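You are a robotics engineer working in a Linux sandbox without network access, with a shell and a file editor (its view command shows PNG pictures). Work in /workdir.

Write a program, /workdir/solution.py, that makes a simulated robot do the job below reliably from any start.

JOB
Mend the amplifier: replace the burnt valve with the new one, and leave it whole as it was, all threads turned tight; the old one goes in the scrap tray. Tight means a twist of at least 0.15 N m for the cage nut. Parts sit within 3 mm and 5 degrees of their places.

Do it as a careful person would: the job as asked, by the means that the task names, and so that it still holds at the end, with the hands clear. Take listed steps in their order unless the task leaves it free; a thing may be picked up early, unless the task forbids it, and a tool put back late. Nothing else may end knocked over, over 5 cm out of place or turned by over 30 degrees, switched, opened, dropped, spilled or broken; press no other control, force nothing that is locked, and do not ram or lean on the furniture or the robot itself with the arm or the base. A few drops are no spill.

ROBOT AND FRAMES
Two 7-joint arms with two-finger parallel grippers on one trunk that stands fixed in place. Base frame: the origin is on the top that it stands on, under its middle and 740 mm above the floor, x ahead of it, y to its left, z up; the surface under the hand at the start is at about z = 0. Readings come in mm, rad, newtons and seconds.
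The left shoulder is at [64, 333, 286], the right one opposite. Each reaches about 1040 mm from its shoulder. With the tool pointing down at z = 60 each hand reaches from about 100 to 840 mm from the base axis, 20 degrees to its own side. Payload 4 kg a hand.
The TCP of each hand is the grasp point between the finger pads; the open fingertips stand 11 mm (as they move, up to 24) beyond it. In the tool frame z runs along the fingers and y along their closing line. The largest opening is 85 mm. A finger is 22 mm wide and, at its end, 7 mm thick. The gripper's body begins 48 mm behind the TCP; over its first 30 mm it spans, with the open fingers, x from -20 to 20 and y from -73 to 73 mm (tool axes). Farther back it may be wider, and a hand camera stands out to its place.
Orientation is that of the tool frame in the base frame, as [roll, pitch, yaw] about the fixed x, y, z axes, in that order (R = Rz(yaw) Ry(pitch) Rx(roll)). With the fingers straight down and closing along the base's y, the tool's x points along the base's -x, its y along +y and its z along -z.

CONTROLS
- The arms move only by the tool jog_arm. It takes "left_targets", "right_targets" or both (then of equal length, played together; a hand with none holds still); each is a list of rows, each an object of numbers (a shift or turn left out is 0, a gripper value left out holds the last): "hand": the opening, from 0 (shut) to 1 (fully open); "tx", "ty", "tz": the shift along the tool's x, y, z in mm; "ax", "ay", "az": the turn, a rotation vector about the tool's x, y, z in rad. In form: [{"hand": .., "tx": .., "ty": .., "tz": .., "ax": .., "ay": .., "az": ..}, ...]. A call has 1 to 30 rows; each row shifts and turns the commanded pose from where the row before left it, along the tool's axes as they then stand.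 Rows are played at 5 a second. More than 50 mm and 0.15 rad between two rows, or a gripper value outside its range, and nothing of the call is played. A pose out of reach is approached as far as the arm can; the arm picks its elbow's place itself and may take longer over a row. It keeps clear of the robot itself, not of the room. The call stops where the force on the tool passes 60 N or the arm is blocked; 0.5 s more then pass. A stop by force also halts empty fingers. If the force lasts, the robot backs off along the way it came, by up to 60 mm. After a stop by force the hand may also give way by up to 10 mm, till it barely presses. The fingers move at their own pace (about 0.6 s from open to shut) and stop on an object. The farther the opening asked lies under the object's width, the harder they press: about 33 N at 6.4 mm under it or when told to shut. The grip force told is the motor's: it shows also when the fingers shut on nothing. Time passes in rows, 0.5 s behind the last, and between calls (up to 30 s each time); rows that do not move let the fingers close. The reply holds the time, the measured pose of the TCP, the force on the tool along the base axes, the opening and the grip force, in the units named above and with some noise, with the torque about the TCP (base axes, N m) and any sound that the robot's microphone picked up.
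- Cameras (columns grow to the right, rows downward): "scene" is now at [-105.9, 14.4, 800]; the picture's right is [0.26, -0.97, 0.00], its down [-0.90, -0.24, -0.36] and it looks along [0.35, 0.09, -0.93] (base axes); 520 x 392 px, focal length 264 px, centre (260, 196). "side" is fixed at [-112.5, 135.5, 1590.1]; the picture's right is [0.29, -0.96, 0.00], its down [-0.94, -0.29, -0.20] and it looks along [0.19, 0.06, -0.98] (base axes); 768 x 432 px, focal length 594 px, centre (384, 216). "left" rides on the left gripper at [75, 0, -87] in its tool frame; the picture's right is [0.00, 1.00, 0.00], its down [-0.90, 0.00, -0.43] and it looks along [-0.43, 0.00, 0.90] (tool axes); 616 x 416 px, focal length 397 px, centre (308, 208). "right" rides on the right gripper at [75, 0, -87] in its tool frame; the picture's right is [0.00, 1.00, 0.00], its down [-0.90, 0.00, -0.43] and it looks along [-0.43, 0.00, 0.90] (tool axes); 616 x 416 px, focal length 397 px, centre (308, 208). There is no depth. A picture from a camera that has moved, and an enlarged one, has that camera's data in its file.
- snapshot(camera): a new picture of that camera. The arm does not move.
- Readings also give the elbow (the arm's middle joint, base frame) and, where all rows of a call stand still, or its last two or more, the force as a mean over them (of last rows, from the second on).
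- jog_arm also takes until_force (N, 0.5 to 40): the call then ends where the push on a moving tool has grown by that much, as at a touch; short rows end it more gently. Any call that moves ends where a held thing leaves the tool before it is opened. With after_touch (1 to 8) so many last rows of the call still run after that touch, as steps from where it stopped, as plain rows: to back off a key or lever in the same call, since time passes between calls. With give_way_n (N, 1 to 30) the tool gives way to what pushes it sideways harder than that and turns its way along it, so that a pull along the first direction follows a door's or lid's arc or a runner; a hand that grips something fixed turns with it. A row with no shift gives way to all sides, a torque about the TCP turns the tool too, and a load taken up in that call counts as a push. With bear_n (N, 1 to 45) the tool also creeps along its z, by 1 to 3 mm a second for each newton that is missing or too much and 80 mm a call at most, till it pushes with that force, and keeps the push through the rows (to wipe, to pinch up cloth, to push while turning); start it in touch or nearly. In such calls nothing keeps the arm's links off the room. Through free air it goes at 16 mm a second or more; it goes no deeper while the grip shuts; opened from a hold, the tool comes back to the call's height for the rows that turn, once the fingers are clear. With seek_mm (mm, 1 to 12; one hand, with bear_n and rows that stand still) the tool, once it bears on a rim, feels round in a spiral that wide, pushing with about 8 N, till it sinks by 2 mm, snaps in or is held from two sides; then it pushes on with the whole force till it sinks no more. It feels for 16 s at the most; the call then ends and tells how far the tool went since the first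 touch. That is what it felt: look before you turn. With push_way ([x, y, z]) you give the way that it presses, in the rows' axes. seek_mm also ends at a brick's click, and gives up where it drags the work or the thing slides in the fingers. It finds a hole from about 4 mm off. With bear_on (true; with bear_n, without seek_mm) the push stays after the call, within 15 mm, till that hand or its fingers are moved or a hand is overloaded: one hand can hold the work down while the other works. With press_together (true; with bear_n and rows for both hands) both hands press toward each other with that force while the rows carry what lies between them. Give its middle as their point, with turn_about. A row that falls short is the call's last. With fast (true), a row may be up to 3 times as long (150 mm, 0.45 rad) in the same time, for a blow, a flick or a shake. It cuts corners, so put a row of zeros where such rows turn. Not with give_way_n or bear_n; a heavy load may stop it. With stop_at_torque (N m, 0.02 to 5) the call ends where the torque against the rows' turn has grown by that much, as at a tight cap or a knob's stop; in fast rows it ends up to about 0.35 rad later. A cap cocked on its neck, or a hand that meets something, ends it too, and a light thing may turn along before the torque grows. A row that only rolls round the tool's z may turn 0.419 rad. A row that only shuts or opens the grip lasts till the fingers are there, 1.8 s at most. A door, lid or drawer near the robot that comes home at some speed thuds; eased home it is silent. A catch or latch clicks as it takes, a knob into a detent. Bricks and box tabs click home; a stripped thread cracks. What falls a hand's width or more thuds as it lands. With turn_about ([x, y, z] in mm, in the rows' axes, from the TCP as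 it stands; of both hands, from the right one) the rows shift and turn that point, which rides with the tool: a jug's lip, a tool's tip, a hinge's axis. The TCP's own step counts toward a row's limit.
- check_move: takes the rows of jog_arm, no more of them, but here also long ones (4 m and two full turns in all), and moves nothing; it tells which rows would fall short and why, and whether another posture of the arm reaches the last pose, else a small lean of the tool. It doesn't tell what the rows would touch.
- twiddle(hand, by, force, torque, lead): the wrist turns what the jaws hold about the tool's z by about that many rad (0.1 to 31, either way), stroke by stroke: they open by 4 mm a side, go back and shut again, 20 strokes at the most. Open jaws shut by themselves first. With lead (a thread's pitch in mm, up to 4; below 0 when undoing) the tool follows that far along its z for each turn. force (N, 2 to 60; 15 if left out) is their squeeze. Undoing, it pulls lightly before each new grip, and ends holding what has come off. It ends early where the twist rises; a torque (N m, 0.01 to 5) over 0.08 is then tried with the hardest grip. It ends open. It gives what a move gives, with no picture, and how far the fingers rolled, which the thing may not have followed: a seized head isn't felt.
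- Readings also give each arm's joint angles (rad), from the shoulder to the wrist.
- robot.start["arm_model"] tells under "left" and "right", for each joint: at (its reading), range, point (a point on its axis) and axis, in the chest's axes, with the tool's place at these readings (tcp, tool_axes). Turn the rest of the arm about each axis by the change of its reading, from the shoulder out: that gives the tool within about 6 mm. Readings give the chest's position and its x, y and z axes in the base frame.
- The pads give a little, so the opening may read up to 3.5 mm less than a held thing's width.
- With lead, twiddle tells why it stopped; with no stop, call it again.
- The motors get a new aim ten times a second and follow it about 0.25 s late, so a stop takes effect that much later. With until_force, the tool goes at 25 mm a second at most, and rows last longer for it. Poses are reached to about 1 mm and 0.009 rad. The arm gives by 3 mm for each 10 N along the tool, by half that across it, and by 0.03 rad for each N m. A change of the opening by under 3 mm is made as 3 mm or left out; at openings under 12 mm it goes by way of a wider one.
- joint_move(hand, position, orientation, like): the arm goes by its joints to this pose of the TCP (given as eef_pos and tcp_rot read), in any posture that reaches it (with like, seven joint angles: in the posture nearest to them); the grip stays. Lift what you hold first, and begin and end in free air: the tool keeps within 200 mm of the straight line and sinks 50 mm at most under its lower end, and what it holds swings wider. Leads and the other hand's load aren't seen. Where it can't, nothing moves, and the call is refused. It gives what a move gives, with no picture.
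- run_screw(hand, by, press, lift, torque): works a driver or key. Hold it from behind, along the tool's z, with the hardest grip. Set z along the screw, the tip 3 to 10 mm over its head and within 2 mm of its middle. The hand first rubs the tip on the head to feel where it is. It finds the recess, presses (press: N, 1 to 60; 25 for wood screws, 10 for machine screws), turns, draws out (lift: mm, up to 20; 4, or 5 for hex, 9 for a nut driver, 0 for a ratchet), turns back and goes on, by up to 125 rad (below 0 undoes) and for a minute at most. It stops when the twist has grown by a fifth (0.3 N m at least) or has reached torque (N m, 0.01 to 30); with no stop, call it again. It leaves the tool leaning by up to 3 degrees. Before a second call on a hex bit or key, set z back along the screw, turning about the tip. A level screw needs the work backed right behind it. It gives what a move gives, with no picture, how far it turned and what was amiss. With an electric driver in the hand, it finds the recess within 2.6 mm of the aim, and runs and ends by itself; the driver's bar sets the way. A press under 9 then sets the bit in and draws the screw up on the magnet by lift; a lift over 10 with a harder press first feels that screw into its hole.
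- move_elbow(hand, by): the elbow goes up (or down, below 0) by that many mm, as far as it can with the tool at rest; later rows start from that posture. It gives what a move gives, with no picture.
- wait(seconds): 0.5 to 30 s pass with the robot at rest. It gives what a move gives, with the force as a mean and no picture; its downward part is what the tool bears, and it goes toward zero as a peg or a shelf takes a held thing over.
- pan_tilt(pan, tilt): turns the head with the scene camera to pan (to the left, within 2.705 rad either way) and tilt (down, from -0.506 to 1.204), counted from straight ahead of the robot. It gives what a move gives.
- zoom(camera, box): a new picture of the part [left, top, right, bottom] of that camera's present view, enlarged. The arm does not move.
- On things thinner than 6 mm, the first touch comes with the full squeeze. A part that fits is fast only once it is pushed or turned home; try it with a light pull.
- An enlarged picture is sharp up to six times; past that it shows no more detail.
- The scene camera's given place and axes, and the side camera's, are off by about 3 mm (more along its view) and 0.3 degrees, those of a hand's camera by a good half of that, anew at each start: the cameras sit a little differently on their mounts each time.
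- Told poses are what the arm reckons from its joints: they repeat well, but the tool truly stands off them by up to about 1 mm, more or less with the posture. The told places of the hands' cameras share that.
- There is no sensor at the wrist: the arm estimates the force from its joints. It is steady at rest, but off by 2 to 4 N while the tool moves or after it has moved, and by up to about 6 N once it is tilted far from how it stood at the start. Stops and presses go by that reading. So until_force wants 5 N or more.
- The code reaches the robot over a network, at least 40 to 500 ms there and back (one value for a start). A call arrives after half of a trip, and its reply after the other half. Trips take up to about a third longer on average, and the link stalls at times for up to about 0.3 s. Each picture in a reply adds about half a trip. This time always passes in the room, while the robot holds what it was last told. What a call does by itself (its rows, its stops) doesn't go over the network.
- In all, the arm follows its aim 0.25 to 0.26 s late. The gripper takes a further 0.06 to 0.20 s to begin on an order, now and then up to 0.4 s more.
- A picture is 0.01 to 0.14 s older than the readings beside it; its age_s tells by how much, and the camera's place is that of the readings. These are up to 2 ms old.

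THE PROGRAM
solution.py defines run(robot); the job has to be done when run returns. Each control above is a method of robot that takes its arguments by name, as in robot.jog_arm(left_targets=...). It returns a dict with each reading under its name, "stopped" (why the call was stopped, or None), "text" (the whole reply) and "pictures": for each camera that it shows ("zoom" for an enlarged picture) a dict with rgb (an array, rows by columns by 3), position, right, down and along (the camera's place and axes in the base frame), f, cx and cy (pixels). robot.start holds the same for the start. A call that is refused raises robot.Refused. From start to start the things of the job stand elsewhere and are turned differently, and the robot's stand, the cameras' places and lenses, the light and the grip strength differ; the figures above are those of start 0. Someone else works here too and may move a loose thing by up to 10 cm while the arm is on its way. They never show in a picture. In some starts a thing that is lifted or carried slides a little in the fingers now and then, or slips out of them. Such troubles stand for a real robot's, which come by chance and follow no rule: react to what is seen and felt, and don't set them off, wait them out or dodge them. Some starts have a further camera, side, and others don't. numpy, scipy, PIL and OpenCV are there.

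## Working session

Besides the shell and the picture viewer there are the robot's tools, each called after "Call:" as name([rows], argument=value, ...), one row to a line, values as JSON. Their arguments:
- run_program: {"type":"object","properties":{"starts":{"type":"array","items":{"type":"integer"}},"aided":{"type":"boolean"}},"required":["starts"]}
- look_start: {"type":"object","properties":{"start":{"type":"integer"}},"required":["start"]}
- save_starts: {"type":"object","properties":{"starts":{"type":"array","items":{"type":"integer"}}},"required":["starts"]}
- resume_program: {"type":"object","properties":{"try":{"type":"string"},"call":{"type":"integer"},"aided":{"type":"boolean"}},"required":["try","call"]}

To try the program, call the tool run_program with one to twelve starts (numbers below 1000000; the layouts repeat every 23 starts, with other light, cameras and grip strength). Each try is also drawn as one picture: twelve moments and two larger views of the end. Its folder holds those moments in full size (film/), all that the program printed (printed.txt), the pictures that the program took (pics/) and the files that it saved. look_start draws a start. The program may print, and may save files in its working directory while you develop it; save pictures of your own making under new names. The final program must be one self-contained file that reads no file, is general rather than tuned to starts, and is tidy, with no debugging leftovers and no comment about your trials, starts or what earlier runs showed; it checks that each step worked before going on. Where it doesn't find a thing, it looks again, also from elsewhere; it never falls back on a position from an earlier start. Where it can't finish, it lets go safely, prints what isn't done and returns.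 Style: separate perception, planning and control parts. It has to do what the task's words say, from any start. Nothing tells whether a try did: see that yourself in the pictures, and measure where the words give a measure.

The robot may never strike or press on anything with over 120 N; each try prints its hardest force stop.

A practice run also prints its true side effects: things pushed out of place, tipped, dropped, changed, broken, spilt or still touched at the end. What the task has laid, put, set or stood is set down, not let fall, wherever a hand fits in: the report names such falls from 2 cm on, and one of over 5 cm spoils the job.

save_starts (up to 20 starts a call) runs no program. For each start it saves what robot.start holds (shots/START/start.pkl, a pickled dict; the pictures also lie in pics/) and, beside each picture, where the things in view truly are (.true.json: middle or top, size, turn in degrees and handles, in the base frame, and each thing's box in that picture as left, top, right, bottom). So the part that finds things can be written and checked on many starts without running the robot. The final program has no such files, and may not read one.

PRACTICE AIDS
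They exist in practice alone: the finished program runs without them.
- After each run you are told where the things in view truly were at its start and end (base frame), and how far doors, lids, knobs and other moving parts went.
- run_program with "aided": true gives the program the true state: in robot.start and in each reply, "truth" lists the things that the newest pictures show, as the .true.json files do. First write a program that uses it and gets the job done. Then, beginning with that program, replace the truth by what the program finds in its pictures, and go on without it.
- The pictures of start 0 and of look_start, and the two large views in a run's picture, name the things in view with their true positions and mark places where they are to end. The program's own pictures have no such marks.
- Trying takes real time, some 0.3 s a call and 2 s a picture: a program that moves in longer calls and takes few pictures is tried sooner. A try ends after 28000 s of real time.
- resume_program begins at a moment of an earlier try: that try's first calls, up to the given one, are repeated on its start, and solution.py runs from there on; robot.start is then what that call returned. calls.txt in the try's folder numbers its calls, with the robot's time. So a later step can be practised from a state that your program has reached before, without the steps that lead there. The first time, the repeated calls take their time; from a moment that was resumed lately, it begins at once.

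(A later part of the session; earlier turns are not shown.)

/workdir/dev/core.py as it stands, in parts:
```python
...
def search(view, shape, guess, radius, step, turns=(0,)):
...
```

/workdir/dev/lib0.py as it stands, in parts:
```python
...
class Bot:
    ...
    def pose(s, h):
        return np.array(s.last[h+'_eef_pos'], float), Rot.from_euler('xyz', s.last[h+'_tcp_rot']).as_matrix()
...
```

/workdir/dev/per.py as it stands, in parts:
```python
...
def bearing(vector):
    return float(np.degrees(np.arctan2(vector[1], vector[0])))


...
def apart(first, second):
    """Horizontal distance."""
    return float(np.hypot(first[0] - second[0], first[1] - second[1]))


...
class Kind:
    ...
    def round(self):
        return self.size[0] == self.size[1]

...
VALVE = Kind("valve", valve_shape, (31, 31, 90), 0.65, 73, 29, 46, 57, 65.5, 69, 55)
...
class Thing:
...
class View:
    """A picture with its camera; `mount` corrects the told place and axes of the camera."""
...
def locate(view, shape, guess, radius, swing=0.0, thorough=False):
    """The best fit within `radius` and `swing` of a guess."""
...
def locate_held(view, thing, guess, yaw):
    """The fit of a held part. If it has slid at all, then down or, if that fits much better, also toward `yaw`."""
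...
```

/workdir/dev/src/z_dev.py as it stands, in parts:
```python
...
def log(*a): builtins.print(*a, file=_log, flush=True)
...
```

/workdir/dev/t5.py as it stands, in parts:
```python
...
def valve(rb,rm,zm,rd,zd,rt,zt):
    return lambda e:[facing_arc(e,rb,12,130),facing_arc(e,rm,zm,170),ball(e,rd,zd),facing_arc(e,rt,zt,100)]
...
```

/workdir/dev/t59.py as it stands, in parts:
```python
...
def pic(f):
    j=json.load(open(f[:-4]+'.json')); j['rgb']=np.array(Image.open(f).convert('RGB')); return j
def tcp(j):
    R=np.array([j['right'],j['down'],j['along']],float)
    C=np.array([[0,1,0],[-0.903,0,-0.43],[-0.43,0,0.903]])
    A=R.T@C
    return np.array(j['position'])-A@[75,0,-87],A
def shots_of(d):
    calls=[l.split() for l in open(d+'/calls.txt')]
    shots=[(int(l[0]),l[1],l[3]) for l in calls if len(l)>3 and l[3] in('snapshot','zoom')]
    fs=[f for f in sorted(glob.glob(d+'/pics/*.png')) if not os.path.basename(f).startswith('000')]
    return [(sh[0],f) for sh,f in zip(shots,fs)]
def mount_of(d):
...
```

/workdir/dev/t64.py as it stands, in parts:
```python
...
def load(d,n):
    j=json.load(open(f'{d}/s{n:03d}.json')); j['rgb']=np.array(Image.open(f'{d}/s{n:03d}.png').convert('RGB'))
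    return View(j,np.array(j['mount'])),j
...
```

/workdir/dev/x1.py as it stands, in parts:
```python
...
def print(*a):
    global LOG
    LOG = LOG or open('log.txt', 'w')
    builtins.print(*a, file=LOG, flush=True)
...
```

Call:
run_program(starts=[294,289,2,5], aided=true)

```text
start 294: the program ran to its end; ended at 1126 s after 532 calls; force stops 0; side effects: none; picture: runs/070_start294/film.png
truly, at the start (base frame, mm): amplifier chassis middle [195.0, 115.0, 94.0], turned -92.0 degrees; valve cage middle [152.0, 117.0, 128.0], turned -92.0 degrees; new valve middle [260.0, -88.0, 55.0], turned -164.0 degrees; cage nut middle [155.0, 213.0, 184.0], turned -92.0 degrees; cage nut middle [148.0, 21.0, 184.0], turned -92.0 degrees; scrap tray top [75.0, -159.0, 2.0], turned -78.0 degrees
truly, at the end (base frame, mm): amplifier chassis middle [195.0, 115.0, 94.0], turned -92.0 degrees; valve cage middle [151.0, 118.0, 127.0], turned -92.0 degrees; new valve middle [151.0, 89.0, 102.0], turned -166.0 degrees; cage nut middle [155.0, 213.0, 183.0], turned 67.0 degrees; cage nut middle [148.0, 21.0, 183.0], turned 175.0 degrees; burnt valve middle [79.0, -160.0, 19.0], turned -113.0 degrees; scrap tray top [75.0, -159.0, 2.0], turned -78.0 degrees; valve stand middle [269.0, -117.0, 11.0], turned -74.0 degrees; scrap tray middle [75.0, -159.0, 18.0], turned -78.0 degrees; amplifier leaflet middle [451.0, 576.0, 133.0], turned -91.0 degrees
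The amplifier is mended.

start 289: the program ran to its end; ended at 918 s after 388 calls; force stops 0; side effects: none; picture: runs/070_start289/film.png
truly, at the start (base frame, mm): amplifier chassis middle [210.0, 88.0, 94.0], turned -94.0 degrees; valve cage middle [168.0, 91.0, 128.0], turned -94.0 degrees; new valve middle [212.0, -121.0, 55.0], turned -150.0 degrees; cage nut middle [174.0, 187.0, 184.0], turned -94.0 degrees; cage nut middle [161.0, -5.0, 184.0], turned -94.0 degrees; scrap tray top [57.0, -162.0, 2.0], turned -75.0 degrees; valve stand middle [227.0, -147.0, 11.0], turned -60.0 degrees
truly, at the end (base frame, mm): amplifier chassis middle [210.0, 88.0, 94.0], turned -94.0 degrees; valve clamp middle [401.0, -330.0, 11.0], turned -90.0 degrees; valve cage middle [485.0, -30.0, 73.0], turned -90.0 degrees; good valve middle [169.0, 119.0, 102.0], turned -94.0 degrees; new valve middle [211.0, -121.0, 55.0], turned -154.0 degrees; clamp cap middle [331.0, -259.0, 9.0], turned -85.0 degrees; clamp cap middle [470.0, -311.0, 9.0], turned -90.0 degrees; cage nut middle [223.0, 66.0, 63.0], turned 81.0 degrees; cage nut middle [471.0, -245.0, 8.0], turned -26.0 degrees; burnt valve middle [60.0, -161.0, 19.0], turned -114.0 degrees; scrap tray top [57.0, -162.0, 2.0], turned -75.0 degrees; valve stand middle [227.0, -147.0, 11.0], turned -60.0 degrees; scrap tray middle [57.0, -162.0, 18.0], turned -75.0 degrees
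Stopped: the valve could not be picked up. Not done: plug in the new valve; put back a clamp; put back a clamp cap; put back a clamp cap; put back a cage; put back a cage nut; put back a cage nut.

start 2: the program ran to its end; ended at 700 s after 371 calls; force stops 0; side effects: none; picture: runs/070_start2/film.png
truly, at the start (base frame, mm): amplifier chassis middle [229.0, 157.0, 94.0], turned -97.0 degrees; valve cage middle [186.0, 162.0, 128.0], turned -97.0 degrees; new valve middle [313.0, -66.0, 55.0], turned 156.0 degrees; cage nut middle [197.0, 257.0, 184.0], turned -97.0 degrees; cage nut middle [175.0, 67.0, 184.0], turned -97.0 degrees; scrap tray top [137.0, -133.0, 2.0], turned -67.0 degrees; valve stand middle [301.0, -93.0, 11.0], turned -114.0 degrees
truly, at the end (base frame, mm): amplifier chassis middle [229.0, 157.0, 94.0], turned -97.0 degrees; valve clamp middle [399.0, -315.0, 11.0], turned -90.0 degrees; valve cage middle [484.0, -30.0, 73.0], turned -90.0 degrees; good valve middle [190.0, 190.0, 102.0], turned -97.0 degrees; new valve middle [229.0, 102.0, 70.0], turned 179.0 degrees; clamp cap middle [529.0, -286.0, 9.0], turned -90.0 degrees; clamp cap middle [468.0, -311.0, 9.0], turned -90.0 degrees; cage nut middle [330.0, -224.0, 8.0], turned 90.0 degrees; cage nut middle [474.0, -246.0, 8.0], turned -125.0 degrees; burnt valve middle [143.0, -134.0, 19.0], turned -113.0 degrees; scrap tray top [137.0, -133.0, 2.0], turned -67.0 degrees; valve stand middle [301.0, -93.0, 11.0], turned -114.0 degrees; scrap tray middle [137.0, -133.0, 18.0], turned -67.0 degrees; amplifier leaflet middle [490.0, 528.0, 133.0], turned -91.0 degrees
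Stopped: the valve does not snap in. Not done: plug in the new valve; put back a clamp; put back a clamp cap; put back a clamp cap; put back a cage; put back a cage nut; put back a cage nut.

start 5: the program ran to its end; ended at 1131 s after 513 calls; force stops 0; side effects: none; picture: runs/070_start5/film.png
truly, at the start (base frame, mm): amplifier chassis middle [249.0, 149.0, 94.0], turned -102.0 degrees; valve cage middle [207.0, 158.0, 128.0], turned -102.0 degrees; new valve middle [260.0, -56.0, 55.0], turned -159.0 degrees; cage nut middle [227.0, 252.0, 184.0], turned -102.0 degrees; cage nut middle [187.0, 64.0, 184.0], turned -102.0 degrees; scrap tray top [72.0, -178.0, 2.0], turned -101.0 degrees; valve stand middle [270.0, -84.0, 11.0], turned -69.0 degrees; amplifier leaflet middle [500.0, 464.0, 133.0], turned -91.0 degrees
truly, at the end (base frame, mm): amplifier chassis middle [249.0, 149.0, 94.0], turned -102.0 degrees; valve cage middle [207.0, 159.0, 128.0], turned -102.0 degrees; new valve middle [201.0, 131.0, 102.0], turned -170.0 degrees; cage nut middle [227.0, 252.0, 183.0], turned 28.0 degrees; cage nut middle [187.0, 64.0, 183.0], turned -46.0 degrees; burnt valve middle [77.0, -171.0, 19.0], turned -103.0 degrees; scrap tray top [72.0, -178.0, 2.0], turned -101.0 degrees; valve stand middle [270.0, -84.0, 11.0], turned -69.0 degrees; scrap tray middle [72.0, -178.0, 18.0], turned -101.0 degrees
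The amplifier is mended.
```

```bash
cd /workdir; for s in 294 5 289 2; do echo "== $s"; grep -n "TEST\|RAISE\|left the tool" runs/070_start$s/log.txt | cut -c1-130 | head -16; done; echo; awk '/CALL put_in/{f=1} f' runs/070_start289/log.txt | grep -v "snapshot\|check_move" | cut -c1-175 | sed 's/ q=\[[^]]*\]//' | head -42
```

```text
== 294
67:TEST cut 8 {'hand': 0.4} {'az': 0.4, 'tz': 0.0}
70:RAISE unscrew Dropped 
91:TEST cut 4 {'hand': 0.4} {'az': 0.4, 'tz': 0.0}
94:RAISE unscrew Dropped 
126:TEST cut 4 {'hand': 0.4} {'az': 0.4, 'tz': 0.0}
129:RAISE unscrew Dropped 
809:TEST cut 2 {'hand': 0.24705882352941178} {'az': 0.4, 'tz': 0.1}
== 5
579:  #350 [714.1] jog_arm 5 p=[485.2 -29.1 180.7] F=[-1.3  0.3  0.6] Mz=0.05 w=0.0 g=33.0 q=[ 0.7  0.6  0.2  1.4 -0.1  1.1  1.1] 
581:RAISE pick_up Dropped 
690:TEST cut 3 {'hand': 0.4} {'az': -0.4, 'tz': 0.0}
715:TEST cut 3 {'hand': 0.24705882352941178} {'az': 0.4, 'tz': 0.1}
799:TEST cut 7 {'hand': 0.4} {'az': -0.4, 'tz': 0.0}
== 289
76:TEST cut 2 {'hand': 0.24705882352941178} {'az': -0.4, 'tz': -0.1}
79:RAISE unscrew Dropped 
96:TEST cut 7 {'hand': 0.17647058823529413} {'az': -0.4, 'tz': -0.1}
99:RAISE unscrew Dropped 
128:TEST cut 7 {'hand': 0.24705882352941178} {'az': -0.4, 'tz': -0.1}
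131:RAISE unscrew Dropped 
213:  #138 [392.0] jog_arm 21 p=[204.7 123.4 240.9] F=[-1.7  2.1  0.7] Mz=0.17 w=0.0 g=34.1 q=[ 0.6  0.9 -1.4  1.5  0.9  1.5 -0.5]
215:RAISE set_down Dropped 
269:RAISE reach_for Unreachable the cage nut lies where the hand cannot get at it
270:RAISE pick_up Unreachable the cage nut lies where the hand cannot get at it
271:RAISE park Unreachable the cage nut lies where the hand cannot get at it
451:RAISE reach_for Unreachable the cage nut lies where the hand cannot get at it
452:RAISE pick_up Unreachable the cage nut lies where the hand cannot get at it
453:RAISE park Unreachable the cage nut lies where the hand cannot get at it
491:RAISE check_hold Dropped 
680:RAISE pick_up Unreachable the valve could not be picked up
== 2
63:TEST cut 4 {'hand': 0.24705882352941178} {'az': -0.4, 'tz': -0.1}
66:RAISE unscrew Dropped 
83:TEST cut 7 {'hand': 0.17647058823529413} {'az': -0.4, 'tz': -0.1}
86:RAISE unscrew Dropped 
117:TEST cut 2 {'hand': 0.24705882352941178} {'az': -0.4, 'tz': -0.1}
120:RAISE unscrew Dropped 
566:RAISE push_home Unfinished the valve does not snap in
567:RAISE put_in Unfinished the valve does not snap in

CALL put_in (<valve [ 211.  -121.6   10.   120.4] lean=0>)
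CALL pick_up (<valve [ 211.  -121.6   10.   120.4] lean=0>)
  #267 [653.4] jog_arm 12 p=[ 301.1 -149.9  329.5] F=[-0.9  0.9  0.8] Mz=0.07 w=85.2 g=0.0  
  #268 [655.1] move_elbow 0['hand', 'by'] p=[ 301.  -149.7  329.6] F=[-0.3  0.7  1.2] Mz=0.06 w=85.2 g=0.0  ['right hand out of reach, a
  #269 [660.6] joint_move 0['hand', 'position', 'like', 'orientation'] p=[ 299.7 -150.3  330.3] F=[-2.5  1.7  0.7] Mz=0.18 w=85.2 g=0.1 
CALL find (<valve [ 211.  -121.6   10.   120.4] lean=0>)
  #271 [663.8] jog_arm 9 p=[ 210.3 -121.2  173.5] F=[-0.7  1.   1.3] Mz=0.14 w=85.2 g=0.1  
FIT locate pic51 valve_shape (12, 0) d=[ 0.3  0.1  0.  -0. ] -> [ 211.3 -121.5   10.   120.4] s=0.90 truth-fit=[ 0.7  0.5 -0. ] tilt 0
CALL reach_for (<valve [ 211.3 -121.5   10.   120.4] lean=0>, ())
  #274 [667.6] jog_arm 6 p=[ 211.  -121.8  117.4] F=[-1.3  0.8  2.1] Mz=0.21 w=46.4 g=0.1  
RET reach_for Grasp[90.   0.  29.  46.  36.5  0.   0.  12. ] 
FIT locate pic52 valve_shape (12, 0) d=[-0.1 -0.3 -0.   0. ] -> [ 211.2 -121.7   10.   120.4] s=0.82 truth-fit=[ 0.8  0.7 -0. ] tilt 0
  #276 [670.0] jog_arm 3 p=[ 211.6 -121.7  112.7] F=[-2.4  1.   2.5] Mz=0.19 w=46.4 g=0.1  
  #277 [672.2] jog_arm 6['until_force'] p=[ 212.  -121.8   83.4] F=[-2.6  3.   1.9] Mz=0.22 w=46.4 g=0.1  
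  #278 [673.7] jog_arm 3 p=[ 210.7 -122.    83.3] F=[-2.4  3.3  1.4] Mz=0.2 w=46.4 g=0.1  
  #279 [675.3] jog_arm 3 p=[ 210.7 -122.    83.3] F=[-2.6  3.4  1.5] Mz=0.22 w=46.4 g=0.0  
  #280 [676.8] jog_arm 3 p=[ 211.6 -121.9   83.2] F=[-2.5  2.6  1.1] Mz=0.11 w=46.4 g=0.0  
FIT locate pic53 valve_shape (3, 0) d=[ 0.2 -0.2  0.  -0. ] -> [ 211.4 -121.9   10.   120.4] s=0.73 truth-fit=[ 0.6  0.9 -0. ] tilt 0
CALL take_hold (<valve [ 211.4 -121.9   10.   120.4] lean=0>, 29)
  #282 [679.3] jog_arm 1 p=[ 211.5 -121.4   82.6] F=[-2.1  2.4  1.3] Mz=0.01 w=28.9 g=42.0  
RET take_hold True held=[ 211.4 -121.9   10.   120.4] lever=[-0.5 -0.  17.6]
FIT locate pic54 valve_shape (3, 0) d=[-0.3 -0.5 -0.  -0. ] -> [ 211.1 -122.4   10.   120.4] s=0.78 truth-fit=[ 0.9  0.4 -0. ] tilt 0
  #284 [682.0] jog_arm 5 p=[ 211.4 -121.5  113.1] F=[-2.3  1.8  0.6] Mz=0.08 w=27.2 g=41.5  
RET pick_up  held=[ 211.  -122.5   40.5  120.4] lever=[-0.9 -0.3 17.6]
CALL check_hold (<valve [ 211.1 -122.4   10.   120.4] lean=0>)
FIT locate_height pic55 valve_shape (40, 4) d=[ -0.8   0.  -22.9  -0. ] -> [ 210.2 -122.5   17.6  120.4] s=0.85 truth-fit=[ 0.8  0.5 -0.6] tilt 0
HELD valve d=[ -0.8   0.  -22.9  -0. ] -> [ 210.2 -122.5   17.6  120.4] s=0.85 truth-fit=[ 0.8  0.5 -0.6] tilt 0
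  #286 [684.9] jog_arm 5['until_force'] p=[ 211.2 -121.5  105.5] F=[-1.6  2.   1.7] Mz=0.18 w=27.2 g=41.3 stopped in row 5 (right hand):
  #287 [686.2] jog_arm 1 p=[ 211.3 -121.3  105.4] F=[-1.2  2.4  1.1] Mz=0.17 w=46.0 g=0.1  
  #288 [688.1] jog_arm 5 p=[ 211.7 -120.7  145.9] F=[-1.7  2.1  0.7] Mz=0.05 w=46.0 g=0.1  
RAISE check_hold Dropped 
CALL note_drop (<valve [ 211.1 -122.4   10.   120.4] lean=0>)
  #289 [689.7] jog_arm 1 p=[ 211.6 -120.8  145.8] F=[-1.6  2.3  0.5] Mz=0.05 w=56.0 g=0.1  
CALL pick_up (<valve [ 210.5 -121.7    0.   120.4] lean=None>)
CALL find (<valve [ 210.5 -121.7    0.   120.4] lean=None>)
CALL identify (<valve [ 210.5 -121.7    0.   120.4] lean=None>)
RET identify False 
  #291 [692.8] jog_arm 8 p=[211.2 -96.6 289.3] F=[-2.   0.   0.4] Mz=0.18 w=85.2 g=0.1  
CALL sightings (<valve [ 210.5 -121.7    0.   120.4] lean=None>)
REC pic56 valve -> [ 210.2 -119.1   22.     0. ] s=0.85 m=42 lean=0 truth-fit=[  0.8  -1.9 -12. ] tilt 0
REC pic56 valve -> [ 101.5 -192.6   -0.   103.1] s=0.69 m=14 lean=90 truth-fit=[-41.5  31.6  -4. ] tilt 92
REC pic56 valve -> [ 210.2 -119.1   22.     0. ] s=0.83 m=40 lean=0 truth-fit=[  0.8  -1.9 -12. ] tilt 0
```

```bash
cd /workdir; sed -n '503,545p' runs/070_start289/log.txt | grep -v "snapshot\|check_move" | cut -c1-165 | sed 's/ q=\[[^]]*\]//' | head -26; echo ======; awk '/CALL put_in/{f=1} f' runs/070_start2/log.txt | grep -v "snapshot\|check_move" | cut -c1-185 | sed 's/ q=\[[^]]*\]//; s/ Mz=[^ ]*//' | awk '/CALL enter/{g=1} g || /HELD|check_hold|take_hold/' | head -60
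```

```text
REC pic56 valve -> [ 101.5 -192.6   -0.   103.1] s=0.69 m=14 lean=90 truth-fit=[-41.5  31.6  -4. ] tilt 92
REC pic56 valve -> [ 210.2 -119.1   22.     0. ] s=0.83 m=40 lean=0 truth-fit=[  0.8  -1.9 -12. ] tilt 0
REC pic56 valve -> [ 210.2 -119.1   22.     0. ] s=0.85 m=42 lean=0 truth-fit=[  0.8  -1.9 -12. ] tilt 0
REC pic56 valve -> [ 210.2 -119.1   22.     0. ] s=0.85 m=42 lean=0 truth-fit=[  0.8  -1.9 -12. ] tilt 0
  #293 zoom {'camera': 'right', 'box': [219, 47, 393, 221]} pic 57
REC pic57 valve -> [ 210.3 -119.1   22.     0. ] s=0.72 m=26 lean=0 truth-fit=[  0.7  -1.9 -12. ] tilt 0
  #294 zoom {'camera': 'right', 'box': [219, 47, 393, 221]} pic 58
REC pic58 valve -> [ 210.3 -119.    22.     0. ] s=0.72 m=26 lean=0 truth-fit=[  0.7  -2.  -12. ] tilt 0
  #295 zoom {'camera': 'right', 'box': [219, 47, 393, 221]} pic 59
REC pic59 valve -> [ 210.3 -119.    22.     0. ] s=0.73 m=28 lean=0 truth-fit=[  0.7  -2.  -12. ] tilt 0
  #296 zoom {'camera': 'right', 'box': [219, 47, 393, 221]} pic 60
REC pic60 valve -> [ 210.3 -119.    22.     0. ] s=0.73 m=28 lean=0 truth-fit=[  0.7  -2.  -12. ] tilt 0
RET sightings (([ 210.3 -119.    22.     0. ] s=0.73, 0), ([ 210.3 -119.    22.     0. ] s=0.73, 0)) 
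CALL identify (<valve [ 210.3 -119.    22.     0. ] lean=0>)
  #298 [751.0] jog_arm 6 p=[ 210.1 -119.5  185.8] F=[-0.2  1.6  2.5] Mz=0.06 w=85.2 g=0.2  
REC pic61 valve -> [ 210.5 -118.8   22.     0. ] s=0.65 m=18 lean=0 truth-fit=[  0.5  -2.2 -12. ] tilt 0
RET identify True 
CALL reach_for (<valve [ 210.5 -118.8   22.     0. ] lean=0>, ())
  #301 [756.0] jog_arm 6 p=[ 209.9 -118.8  129.8] F=[-1.2  0.2  1.7] Mz=0.22 w=46.0 g=0.1  
RET reach_for Grasp[90.   0.  29.  46.  34.4  0.   0.  12. ] 
FIT locate pic62 valve_shape (12, 0) d=[-0.   0.5 -0.   0. ] -> [ 210.4 -118.3   22.     0. ] s=0.55 truth-fit=[  0.6  -2.7 -12. ] tilt 0
  #303 [758.8] jog_arm 5 p=[ 210.8 -118.7  189.5] F=[-0.8  1.7 -0.8] Mz=0.03 w=46.0 g=0.0  
CALL find (<valve [ 210.5 -118.8   22.     0. ] lean=None>)
CALL identify (<valve [ 210.5 -118.8   22.     0. ] lean=None>)
  #305 [761.6] jog_arm 5 p=[ 210.3 -118.6  185.1] F=[-0.5  1.5  0.3] Mz=0.08 w=85.2 g=0.1  
REC pic63 valve -> [ 210.4 -118.8   22.     0. ] s=0.65 m=18 lean=0 truth-fit=[  0.6  -2.2 -12. ] tilt 0
======
CALL take_hold (<valve [313.9 -66.1  10.   65.4] lean=0>, 29)
RET take_hold True held=[313.9 -66.1  10.   65.4] lever=[-0.1  0.1 18.2]
CALL check_hold (<valve [313.9 -66.1  10.   65.4] lean=0>)
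HELD valve d=[  0.9  -0.  -41.    0. ] -> [314.5 -66.2  -1.6  65.3] s=0.52 truth-fit=[-0.5  2.2 12.6] tilt 6
RET check_hold  held=[313.6 -66.2  39.4  65.3] lever=[-0.1  0.1 18.2]
CALL enter (<valve [313.9 -66.1  10.   65.4] lean=0>)
  #260 [550.0] jog_arm 16 p=[184.3 134.9 217.8] F=[-0.1 -0.2 -0.6] w=28.4 g=43.4  
FIT locate pic45 chassis_shape (8, 2) d=[0.1 0.1 0.  0.3] -> [186.7 162.3   0.   83.5] s=0.84 
FIT locate_height pic45 valve_shape (40, 4) d=[  0.4   0.  -31.5  -0. ] -> [184.7 134.8 113.1  58.9] s=0.40 truth-fit=[0.3 1.2 2.9] tilt 6
HELD valve d=[  0.4   0.  -31.5  -0. ] -> [184.7 134.8 113.1  58.9] s=0.40 truth-fit=[0.3 1.2 2.9] tilt 6
FIT locate pic45 socket_shape (3) d=[-0.3  0.2  0.  -0. ] -> [183.1 134.6  57.   83.3] s=0.67 
  #262 [551.6] jog_arm 3 p=[183.3 134.7 217.7] F=[-0.7 -0.3 -0.7] w=28.4 g=43.7  
  #263 [554.8] jog_arm 14['until_force'] p=[183.5 134.3 169.2] F=[ 0.2 -1.9  1.4] w=28.4 g=42.9 stopped in row 12 (right hand): the force 
  #264 [556.0] jog_arm 3 p=[183.3 134.8 174.3] F=[-0.6 -1.8  0. ] w=28.4 g=43.8  
  #265 [558.2] jog_arm 27['until_force'] p=[183.1 135.1 169.2] F=[ 0.4 -1.9  1.3] w=28.4 g=43.3 stopped in row 8 (right hand): the force on
FIT locate_height pic46 valve_shape (40, 4) d=[  0.4  -0.  -30.8   0. ] -> [183.6 135.   65.2  58.9] s=0.43 truth-fit=[0.4 1.  2.8] tilt 5
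HELD valve d=[  0.4  -0.  -30.8   0. ] -> [183.6 135.   65.2  58.9] s=0.43 truth-fit=[0.4 1.  2.8] tilt 5
  #267 [559.9] jog_arm 3 p=[183.2 135.  170.2] F=[ 0.5 -1.5  0.4] w=28.4 g=43.1  
  #268 [561.2] jog_arm 3 p=[183.1 135.1 175. ] F=[ 0.3 -3.1 -0.7] w=28.4 g=43.5  
  #269 [563.5] jog_arm 27['until_force'] p=[182.9 134.8 169.4] F=[-0.2 -0.3  0.6] w=28.4 g=43.1 stopped in row 8 (right hand): the force on
FIT locate_height pic47 valve_shape (40, 4) d=[  0.3   0.  -29.3  -0. ] -> [183.3 134.7  66.9  58.9] s=0.52 truth-fit=[-0.3  1.3  1.1] tilt 4
HELD valve d=[  0.3   0.  -29.3  -0. ] -> [183.3 134.7  66.9  58.9] s=0.52 truth-fit=[-0.3  1.3  1.1] tilt 4
  #271 [565.2] jog_arm 3 p=[182.9 135.  170.3] F=[ 0.1 -0.8  0. ] w=28.4 g=43.4  
  #272 [566.4] jog_arm 3 p=[184.1 134.  175.4] F=[-1.   0.2 -0.9] w=27.2 g=38.9  
  #273 [567.7] jog_arm 3 p=[184.1 135.  174.8] F=[-0.9 -2.1 -0.2] w=27.2 g=38.7  
  #274 [570.0] jog_arm 27['until_force'] p=[184.2 135.7 170.9] F=[ 0.  -1.   0.3] w=27.2 g=38.9 stopped in row 8 (right hand): the force o
FIT locate_height pic48 valve_shape (40, 4) d=[ -0.6   0.  -27.4  -0. ] -> [183.7 135.6  70.3  58.9] s=0.38 truth-fit=[-1.7  0.4 -2.3] tilt 4
HELD valve d=[ -0.6   0.  -27.4  -0. ] -> [183.7 135.6  70.3  58.9] s=0.38 truth-fit=[-1.7  0.4 -2.3] tilt 4
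  #276 [571.6] jog_arm 3 p=[184.1 134.6 171.8] F=[ 0. -1. -1.] w=27.2 g=38.6  
  #277 [572.9] jog_arm 3 p=[184.1 135.6 176.5] F=[-1.2 -0.7 -1.6] w=27.2 g=39.1  
  #278 [575.3] jog_arm 28['until_force'] p=[184.  136.9 171. ] F=[-0.9 -0.3 -0.4] w=27.2 g=38.7 stopped in row 8 (right hand): the force o
FIT locate_height pic49 valve_shape (40, 4) d=[ -0.3   0.  -27.4  -0. ] -> [183.8 136.8  70.4  58.9] s=0.42 truth-fit=[-1.8  0.2 -2.4] tilt 4
HELD valve d=[ -0.3   0.  -27.4  -0. ] -> [183.8 136.8  70.4  58.9] s=0.42 truth-fit=[-1.8  0.2 -2.4] tilt 4
  #280 [577.0] jog_arm 3 p=[183.7 135.9 171.8] F=[-1.5  0.2 -0.2] w=27.2 g=38.7  
  #281 [578.2] jog_arm 3 p=[182.6 135.8 177. ] F=[-0.8 -0.9  0.1] w=27.2 g=38.4  
  #282 [580.6] jog_arm 28['until_force'] p=[182.  136.6 171.1] F=[-0.2  1.2  1.1] w=27.2 g=39.0 stopped in row 9 (right hand): the force o
FIT locate_height pic50 valve_shape (40, 4) d=[ -0.5   0.  -27.5  -0. ] -> [181.6 136.6  70.4  58.9] s=0.43 truth-fit=[-1.6 -0.6 -2.4] tilt 4
HELD valve d=[ -0.5   0.  -27.5  -0. ] -> [181.6 136.6  70.4  58.9] s=0.43 truth-fit=[-1.6 -0.6 -2.4] tilt 4
  #284 [582.2] jog_arm 3 p=[182.2 136.4 171.8] F=[-0.5  1.1  0.2] w=27.2 g=38.7  
  #285 [583.5] jog_arm 3 p=[182.  133.8 177.1] F=[-0.5 -1.   0. ] w=27.2 g=38.3  
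  #286 [584.7] jog_arm 3 p=[182.  134.9 176.6] F=[-0.5 -0.8  0.3] w=27.2 g=38.5  
  #287 [587.1] jog_arm 28['until_force'] p=[181.7 135.1 171.1] F=[-0.1 -0.7  1.5] w=27.2 g=38.8 stopped in row 9 (right hand): the force 
FIT locate_height pic51 valve_shape (40, 4) d=[  0.1   0.  -28.3  -0. ] -> [182.  135.1  69.6  58.9] s=0.52 truth-fit=[-3.  -0.1 -1.6] tilt 3
HELD valve d=[  0.1   0.  -28.3  -0. ] -> [182.  135.1  69.6  58.9] s=0.52 truth-fit=[-3.  -0.1 -1.6] tilt 3
  #289 [588.8] jog_arm 3 p=[181.4 134.4 172. ] F=[-0.1 -0.6  0.3] w=27.2 g=38.5  
  #290 [590.1] jog_arm 3 p=[182.7 134.2 176.7] F=[0.3 0.1 0.4] w=27.2 g=38.0  
  #291 [591.3] jog_arm 3 p=[182.4 133.3 177.6] F=[ 0.  -0.2  0.2] w=27.2 g=38.2  
  #292 [593.7] jog_arm 28['until_force'] p=[182.1 134.1 171.2] F=[ 1.  -1.7  1.8] w=27.2 g=38.4 stopped in row 8 (right hand): the force o
FIT locate_height pic52 valve_shape (40, 4) d=[ -1.1  -0.  -26.4   0. ] -> [181.1 134.   71.6  58.9] s=0.55 truth-fit=[-1.1 -2.  -3.6] tilt 3
HELD valve d=[ -1.1  -0.  -26.4   0. ] -> [181.1 134.   71.6  58.9] s=0.55 truth-fit=[-1.1 -2.  -3.6] tilt 3
  #294 [595.4] jog_arm 3 p=[182.  133.3 172. ] F=[ 0.1 -1.9  0. ] w=27.2 g=38.5  
  #295 [596.6] jog_arm 3 p=[185.  134.2 177. ] F=[ 0.4 -1.4 -0.2] w=27.2 g=39.1  
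  #296 [597.9] jog_arm 3 p=[184.8 133.  176.9] F=[ 0.6 -0.8  0.3] w=27.2 g=38.4  
  #297 [599.3] jog_arm 3 p=[184.9 134.  177.1] F=[-0.2 -0.9  1.3] w=27.2 g=38.1  
  #298 [601.8] jog_arm 15['until_force'] p=[184.4 135.1 171.4] F=[ 1.3 -0.6  1.6] w=26.8 g=38.0 stopped in row 9 (right hand): the force o
FIT locate_height pic53 valve_shape (40, 4) d=[  0.3  -0.  -24.4   0. ] -> [183.7 134.9  47.4  58.9] s=0.57 truth-fit=[-1.7 -2.9 20.6] tilt 4
HELD valve d=[  0.3  -0.  -24.4   0. ] -> [183.7 134.9  47.4  58.9] s=0.57 truth-fit=[-1.7 -2.9 20.6] tilt 4
RET enter True held=[183.7 134.9  47.4  58.9] lever=[-0.2 -0.8 69. ]
CALL press ()
  #300 [603.5] jog_arm 3 p=[184.5 134.1 171.3] F=[1.5 0.4 3.2] w=26.8 g=38.4  
```

```bash
cd /workdir/dev; cat > t86.py <<'EOF'
import re,glob,numpy as np,collections
rows=[]; drops=[]
for f in sorted(glob.glob('/workdir/runs/0[2-7]*/log.txt')):
    ctx=None;k=0;held=None;name=f.split('/')[-2]; w=None; w0=None; first=True
    for l in open(f):
        m=re.search(r' w=(\S+)',l)
        if m: w=float(m[1])
        if l.startswith('CALL take_hold'): held=re.search(r'<(.*?) \[',l)[1]; z0=re.search(r'\[(.*?)\]',l)[1].split()[2]
        if l.startswith('RET take_hold'): w0=w
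        if l.startswith(('CALL check_hold','CALL enter','CALL lay_in_tray')): ctx=l.split()[1]; k=0
        m=re.match(r'HELD valve d=\[(.*?)\] -> \[(.*?)\] s=(\S+) ?(truth-fit=\[(.*?)\] tilt (\d+))?',l)
        if m:
            d=np.array(m[1].split(),float); t=np.array(m[5].split(),float) if m[5] else np.full(3,np.nan)
            rows.append((name,ctx,k,float(z0),d[2],float(m[3]),t[2] if abs(t[0])+abs(t[1])<20 else np.nan,int(m[6] or -1),w0-w)); k+=1
        if l.startswith('CALL note_drop (<valve'): drops.append((name,ctx,z0))
for ctx,new in (('check_hold',1),('check_hold',0),('enter',1)):
    R=[r for r in rows if r[1]==ctx and (r[3]<30)==new and r[2]==0]
    ok=[r for r in R if abs(r[4])<3]
    print(ctx,'new' if new else 'burnt',len(R),'unslid support',np.percentile([r[5] for r in ok],[0,2,10,50]).round(2),'dw max',max(r[8] for r in ok))
    for r in R:
        if abs(r[4])>=3: print('    ',r[0],'dz %.1f s %.2f err %.1f tilt %d dw %.1f'%r[4:])
print(drops)
EOF
python3 t86.py | cut -c1-900
```

```text
check_hold new 33 unslid support [0.77 0.79 0.82 0.88] dw max 0.0
     070_start2 dz -41.0 s 0.52 err 12.6 tilt 6 dw 0.8
     070_start289 dz -22.9 s 0.85 err -0.6 tilt 0 dw 1.7
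check_hold burnt 34 unslid support [0.27 0.28 0.35 0.55] dw max 0.3000000000000007
     050_start72 dz -9.7 s 0.42 err nan tilt 0 dw 0.0
     050_start76 dz -9.3 s 0.50 err nan tilt 0 dw 0.0
     050_start77 dz -11.5 s 0.52 err nan tilt 0 dw 0.0
     050_start78 dz -10.4 s 0.38 err nan tilt 0 dw 0.0
     050_start79 dz -9.7 s 0.42 err nan tilt 0 dw 0.0
     050_start80 dz 3.3 s 0.42 err nan tilt 0 dw 0.0
     050_start83 dz -12.0 s 0.50 err nan tilt 0 dw 0.0
     065_start1 dz -9.7 s 0.53 err nan tilt 0 dw 0.0
     065_start11 dz -43.8 s 0.35 err nan tilt 0 dw 0.0
     065_start12 dz -43.4 s 0.37 err nan tilt 0 dw 0.0
     065_start7 dz -9.3 s 0.33 err nan tilt 0 dw 0.0
     067_start0 dz -39.9 s 0.33 err nan tilt 0 dw 0.0
     067_start13 dz -42.9 s 0.40 err nan tilt 0 dw 0.0
     067_start21 dz -9.9 s 0.40 err nan tilt 0 dw 0.0
     067_start3 dz -8.8 s 0.33 err nan tilt 0 dw 0.0
     068_start30 dz -13.8 s 0.48 err nan tilt 0 dw 0.0
     068_start53 dz -10.5 s 0.37 err nan tilt 0 dw 0.0
     070_start2 dz -10.6 s 0.47 err nan tilt 0 dw 0.0
     070_start289 dz -11.2 s 0.37 err nan tilt 0 dw 0.0
enter new 32 unslid support [0.75 0.76 0.78 0.88] dw max 0.3999999999999986
     070_start2 dz -31.5 s 0.40 err 2.9 tilt 6 dw 0.8
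[('038_start0', 'lay_in_tray', '57.'), ('038_start4', 'lay_in_tray', '57.'), ('038_start5', 'lay_in_tray', '57.'), ('038_start6', 'lay_in_tray', '57.'), ('038_start7', 'lay_in_tray', '57.'), ('038_start8', 'enter', '10.'), ('043_start3', 'enter', '10.'), ('045_start0', 'enter', '10.'), ('045_start10', 'lay_in_tray', '57.'), ('045_start13', 'lay_in_tray', '57.'), ('045_start5', 'enter', '10.'), ('045_start6', 'lay_in_tray', '57.'), ('070_start289', 'check_hold', '10.')]
```

```bash
cd /workdir/dev; cat > t87.py <<'EOF'
from t59 import *
from multiprocessing import Pool
def job(d):
    try:
        mount,amp=mount_of(d); S=[(c,f) for c,f in shots_of(d) if 'right' in f]
        J=[json.load(open(f[:-4]+'.json')) for c,f in S]; T=[tcp(j) for j in J]
        stand=T[7][0]
        ks=[k for k in range(8,len(S)) if apart(T[k][0],stand)<25 and 78<T[k][0][2]<90]
        k=ks[-1]; p,A=T[k]; v=View(pic(S[k][1]),mount); valve=Thing(VALVE)
        f=locate(v,valve_shape,np.array([*p[:2],10,90]),5); lever=A.T@(f.pose[:3]+valve.middle-p); out=[]
        for n in range(k+1,k+8):
            p,A=T[n]
            if n>k+2 and (p[2]>162 or apart(p,T[k+2][0])>8): break
            g=np.append(p+A@lever-valve.middle,90); h=locate_held(View(pic(S[n][1]),mount),valve,g,bearing(A[:,0]))
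            out.append((h.pose[2]-g[2],h.support))
        return d[-12:],len(ks),f.support,out
    except Exception as e: return None
if __name__=='__main__':
    ds=sorted(glob.glob('/workdir/runs/0[56][0-9]_start2[0-9][0-9]'))
    with Pool(6) as p: R=[r for r in p.map(job,ds) if r]
    print(len(R)); np.set_printoptions(precision=2)
    print('at grip',np.sort([r[2] for r in R])[:6])
    for k in (0,1,2): print(k,np.sort([r[3][k][1] for r in R if len(r[3])>k])[:8])
    for r in R:
        if r[1]!=2 or len(r[3])>3 or any(abs(a)>3 or b<0.7 for a,b in r[3]): print(r[0],r[1],np.array(r[3]).ravel())
EOF
python3 t87.py | cut -c1-160
```

```text
9
at grip [0.78 0.78 0.82 0.83 0.83 0.87]
0 [0.8  0.83 0.87 0.88 0.9  0.9  0.92 0.93]
1 [0.82 0.83 0.87 0.87 0.9  0.92 0.93 0.95]
2 [0.55 0.67 0.83 0.88 0.92 0.93 0.95]
052_start227 2 [-0.72  0.8  -0.99  0.87 -0.84  0.55]
056_start239 1 [0.62 0.92 0.34 0.87]
066_start272 2 [-0.61  0.9  -0.54  0.83 -0.47  0.67]
066_start279 1 [-0.09  0.95 -0.07  0.93]
```

```bash
cd /workdir/dev; ls; cat build.sh; wc -l src/*; ls tests
```

```text
build.sh
cal.json
core.py
crops.py
e1.py
e10.py
e11.py
e12.py
e13.py
e14.py
e15.py
e16.py
e17.py
e18.py
e2.py
e3.py
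e4.py
e5.py
e6.py
e7.py
e8.py
e9.py
ends_051.png
f058.png
f233.png
f237.png
f283.png
f294.png
false_053.png
false_left.png
feat.pkl
final.py
geo.py
kin.py
layouts.json
layouts.pkl
lg.sh
lib0.py
map7.png
mk237.py
mont.py
old
per.py
probes.py
q.py
recs.pkl
recs.png
seg.sh
side7.png
slip.sh
slips.sh
src
stats.py
sub.py
t1.py
t10.py
t2.py
t20.py
t21.py
t22.py
t23.py
t24.py
t25.py
t26.py
t27.py
t28.py
t29.py
t3.py
t30.py
t4.py
t40.py
t41.py
t42.py
t43.py
t5.py
t50.py
t51.py
t52.py
t53.py
t54.py
t55.py
t56.py
t57.py
t58.py
t59.py
t6.py
t60.py
t61.py
t62.py
t63.py
t64.py
t65.py
t66.py
t67.py
t68.py
t69.py
t7.py
t70.py
t71.py
t72.py
t73.py
t74.py
t75.py
t76.py
t77.py
t78.py
t79.py
t8.py
t80.py
t81.py
t82.py
t83.py
t84.py
t85.py
t86.py
t87.py
t9.py
tests
ts.sh
tum.pkl
util.py
v70.png
v73.png
v74.png
verify.py
waits_051.png
x1.py
xs.py
#!/bin/sh
cd /workdir/dev
cat src/a_head.py src/b_perception.py src/c_planning.py > per.py
cat src/[a-e]_*.py > final.py
if [ "$1" = final ]; then cp final.py ../solution.py; elif [ -n "$1" ]; then cat final.py src/z_dev.py tests/$1.py > ../solution.py; else cat final.py src/z_dev.py > ../solution.py; fi
python3 -m pyflakes final.py 2>/dev/null; python3 -c "import ast;ast.parse(open('/workdir/solution.py').read())"; wc -l final.py
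  298 src/a_head.py
  373 src/b_perception.py
  345 src/c_planning.py
  190 src/d_arm.py
  708 src/e_job.py
   85 src/z_dev.py
 1999 total
cage.py
cagedrop.py
deckdrop.py
drop.py
hand.py
lost.py
moved.py
offstud.py
r237.py
slip.py
wall.py
```

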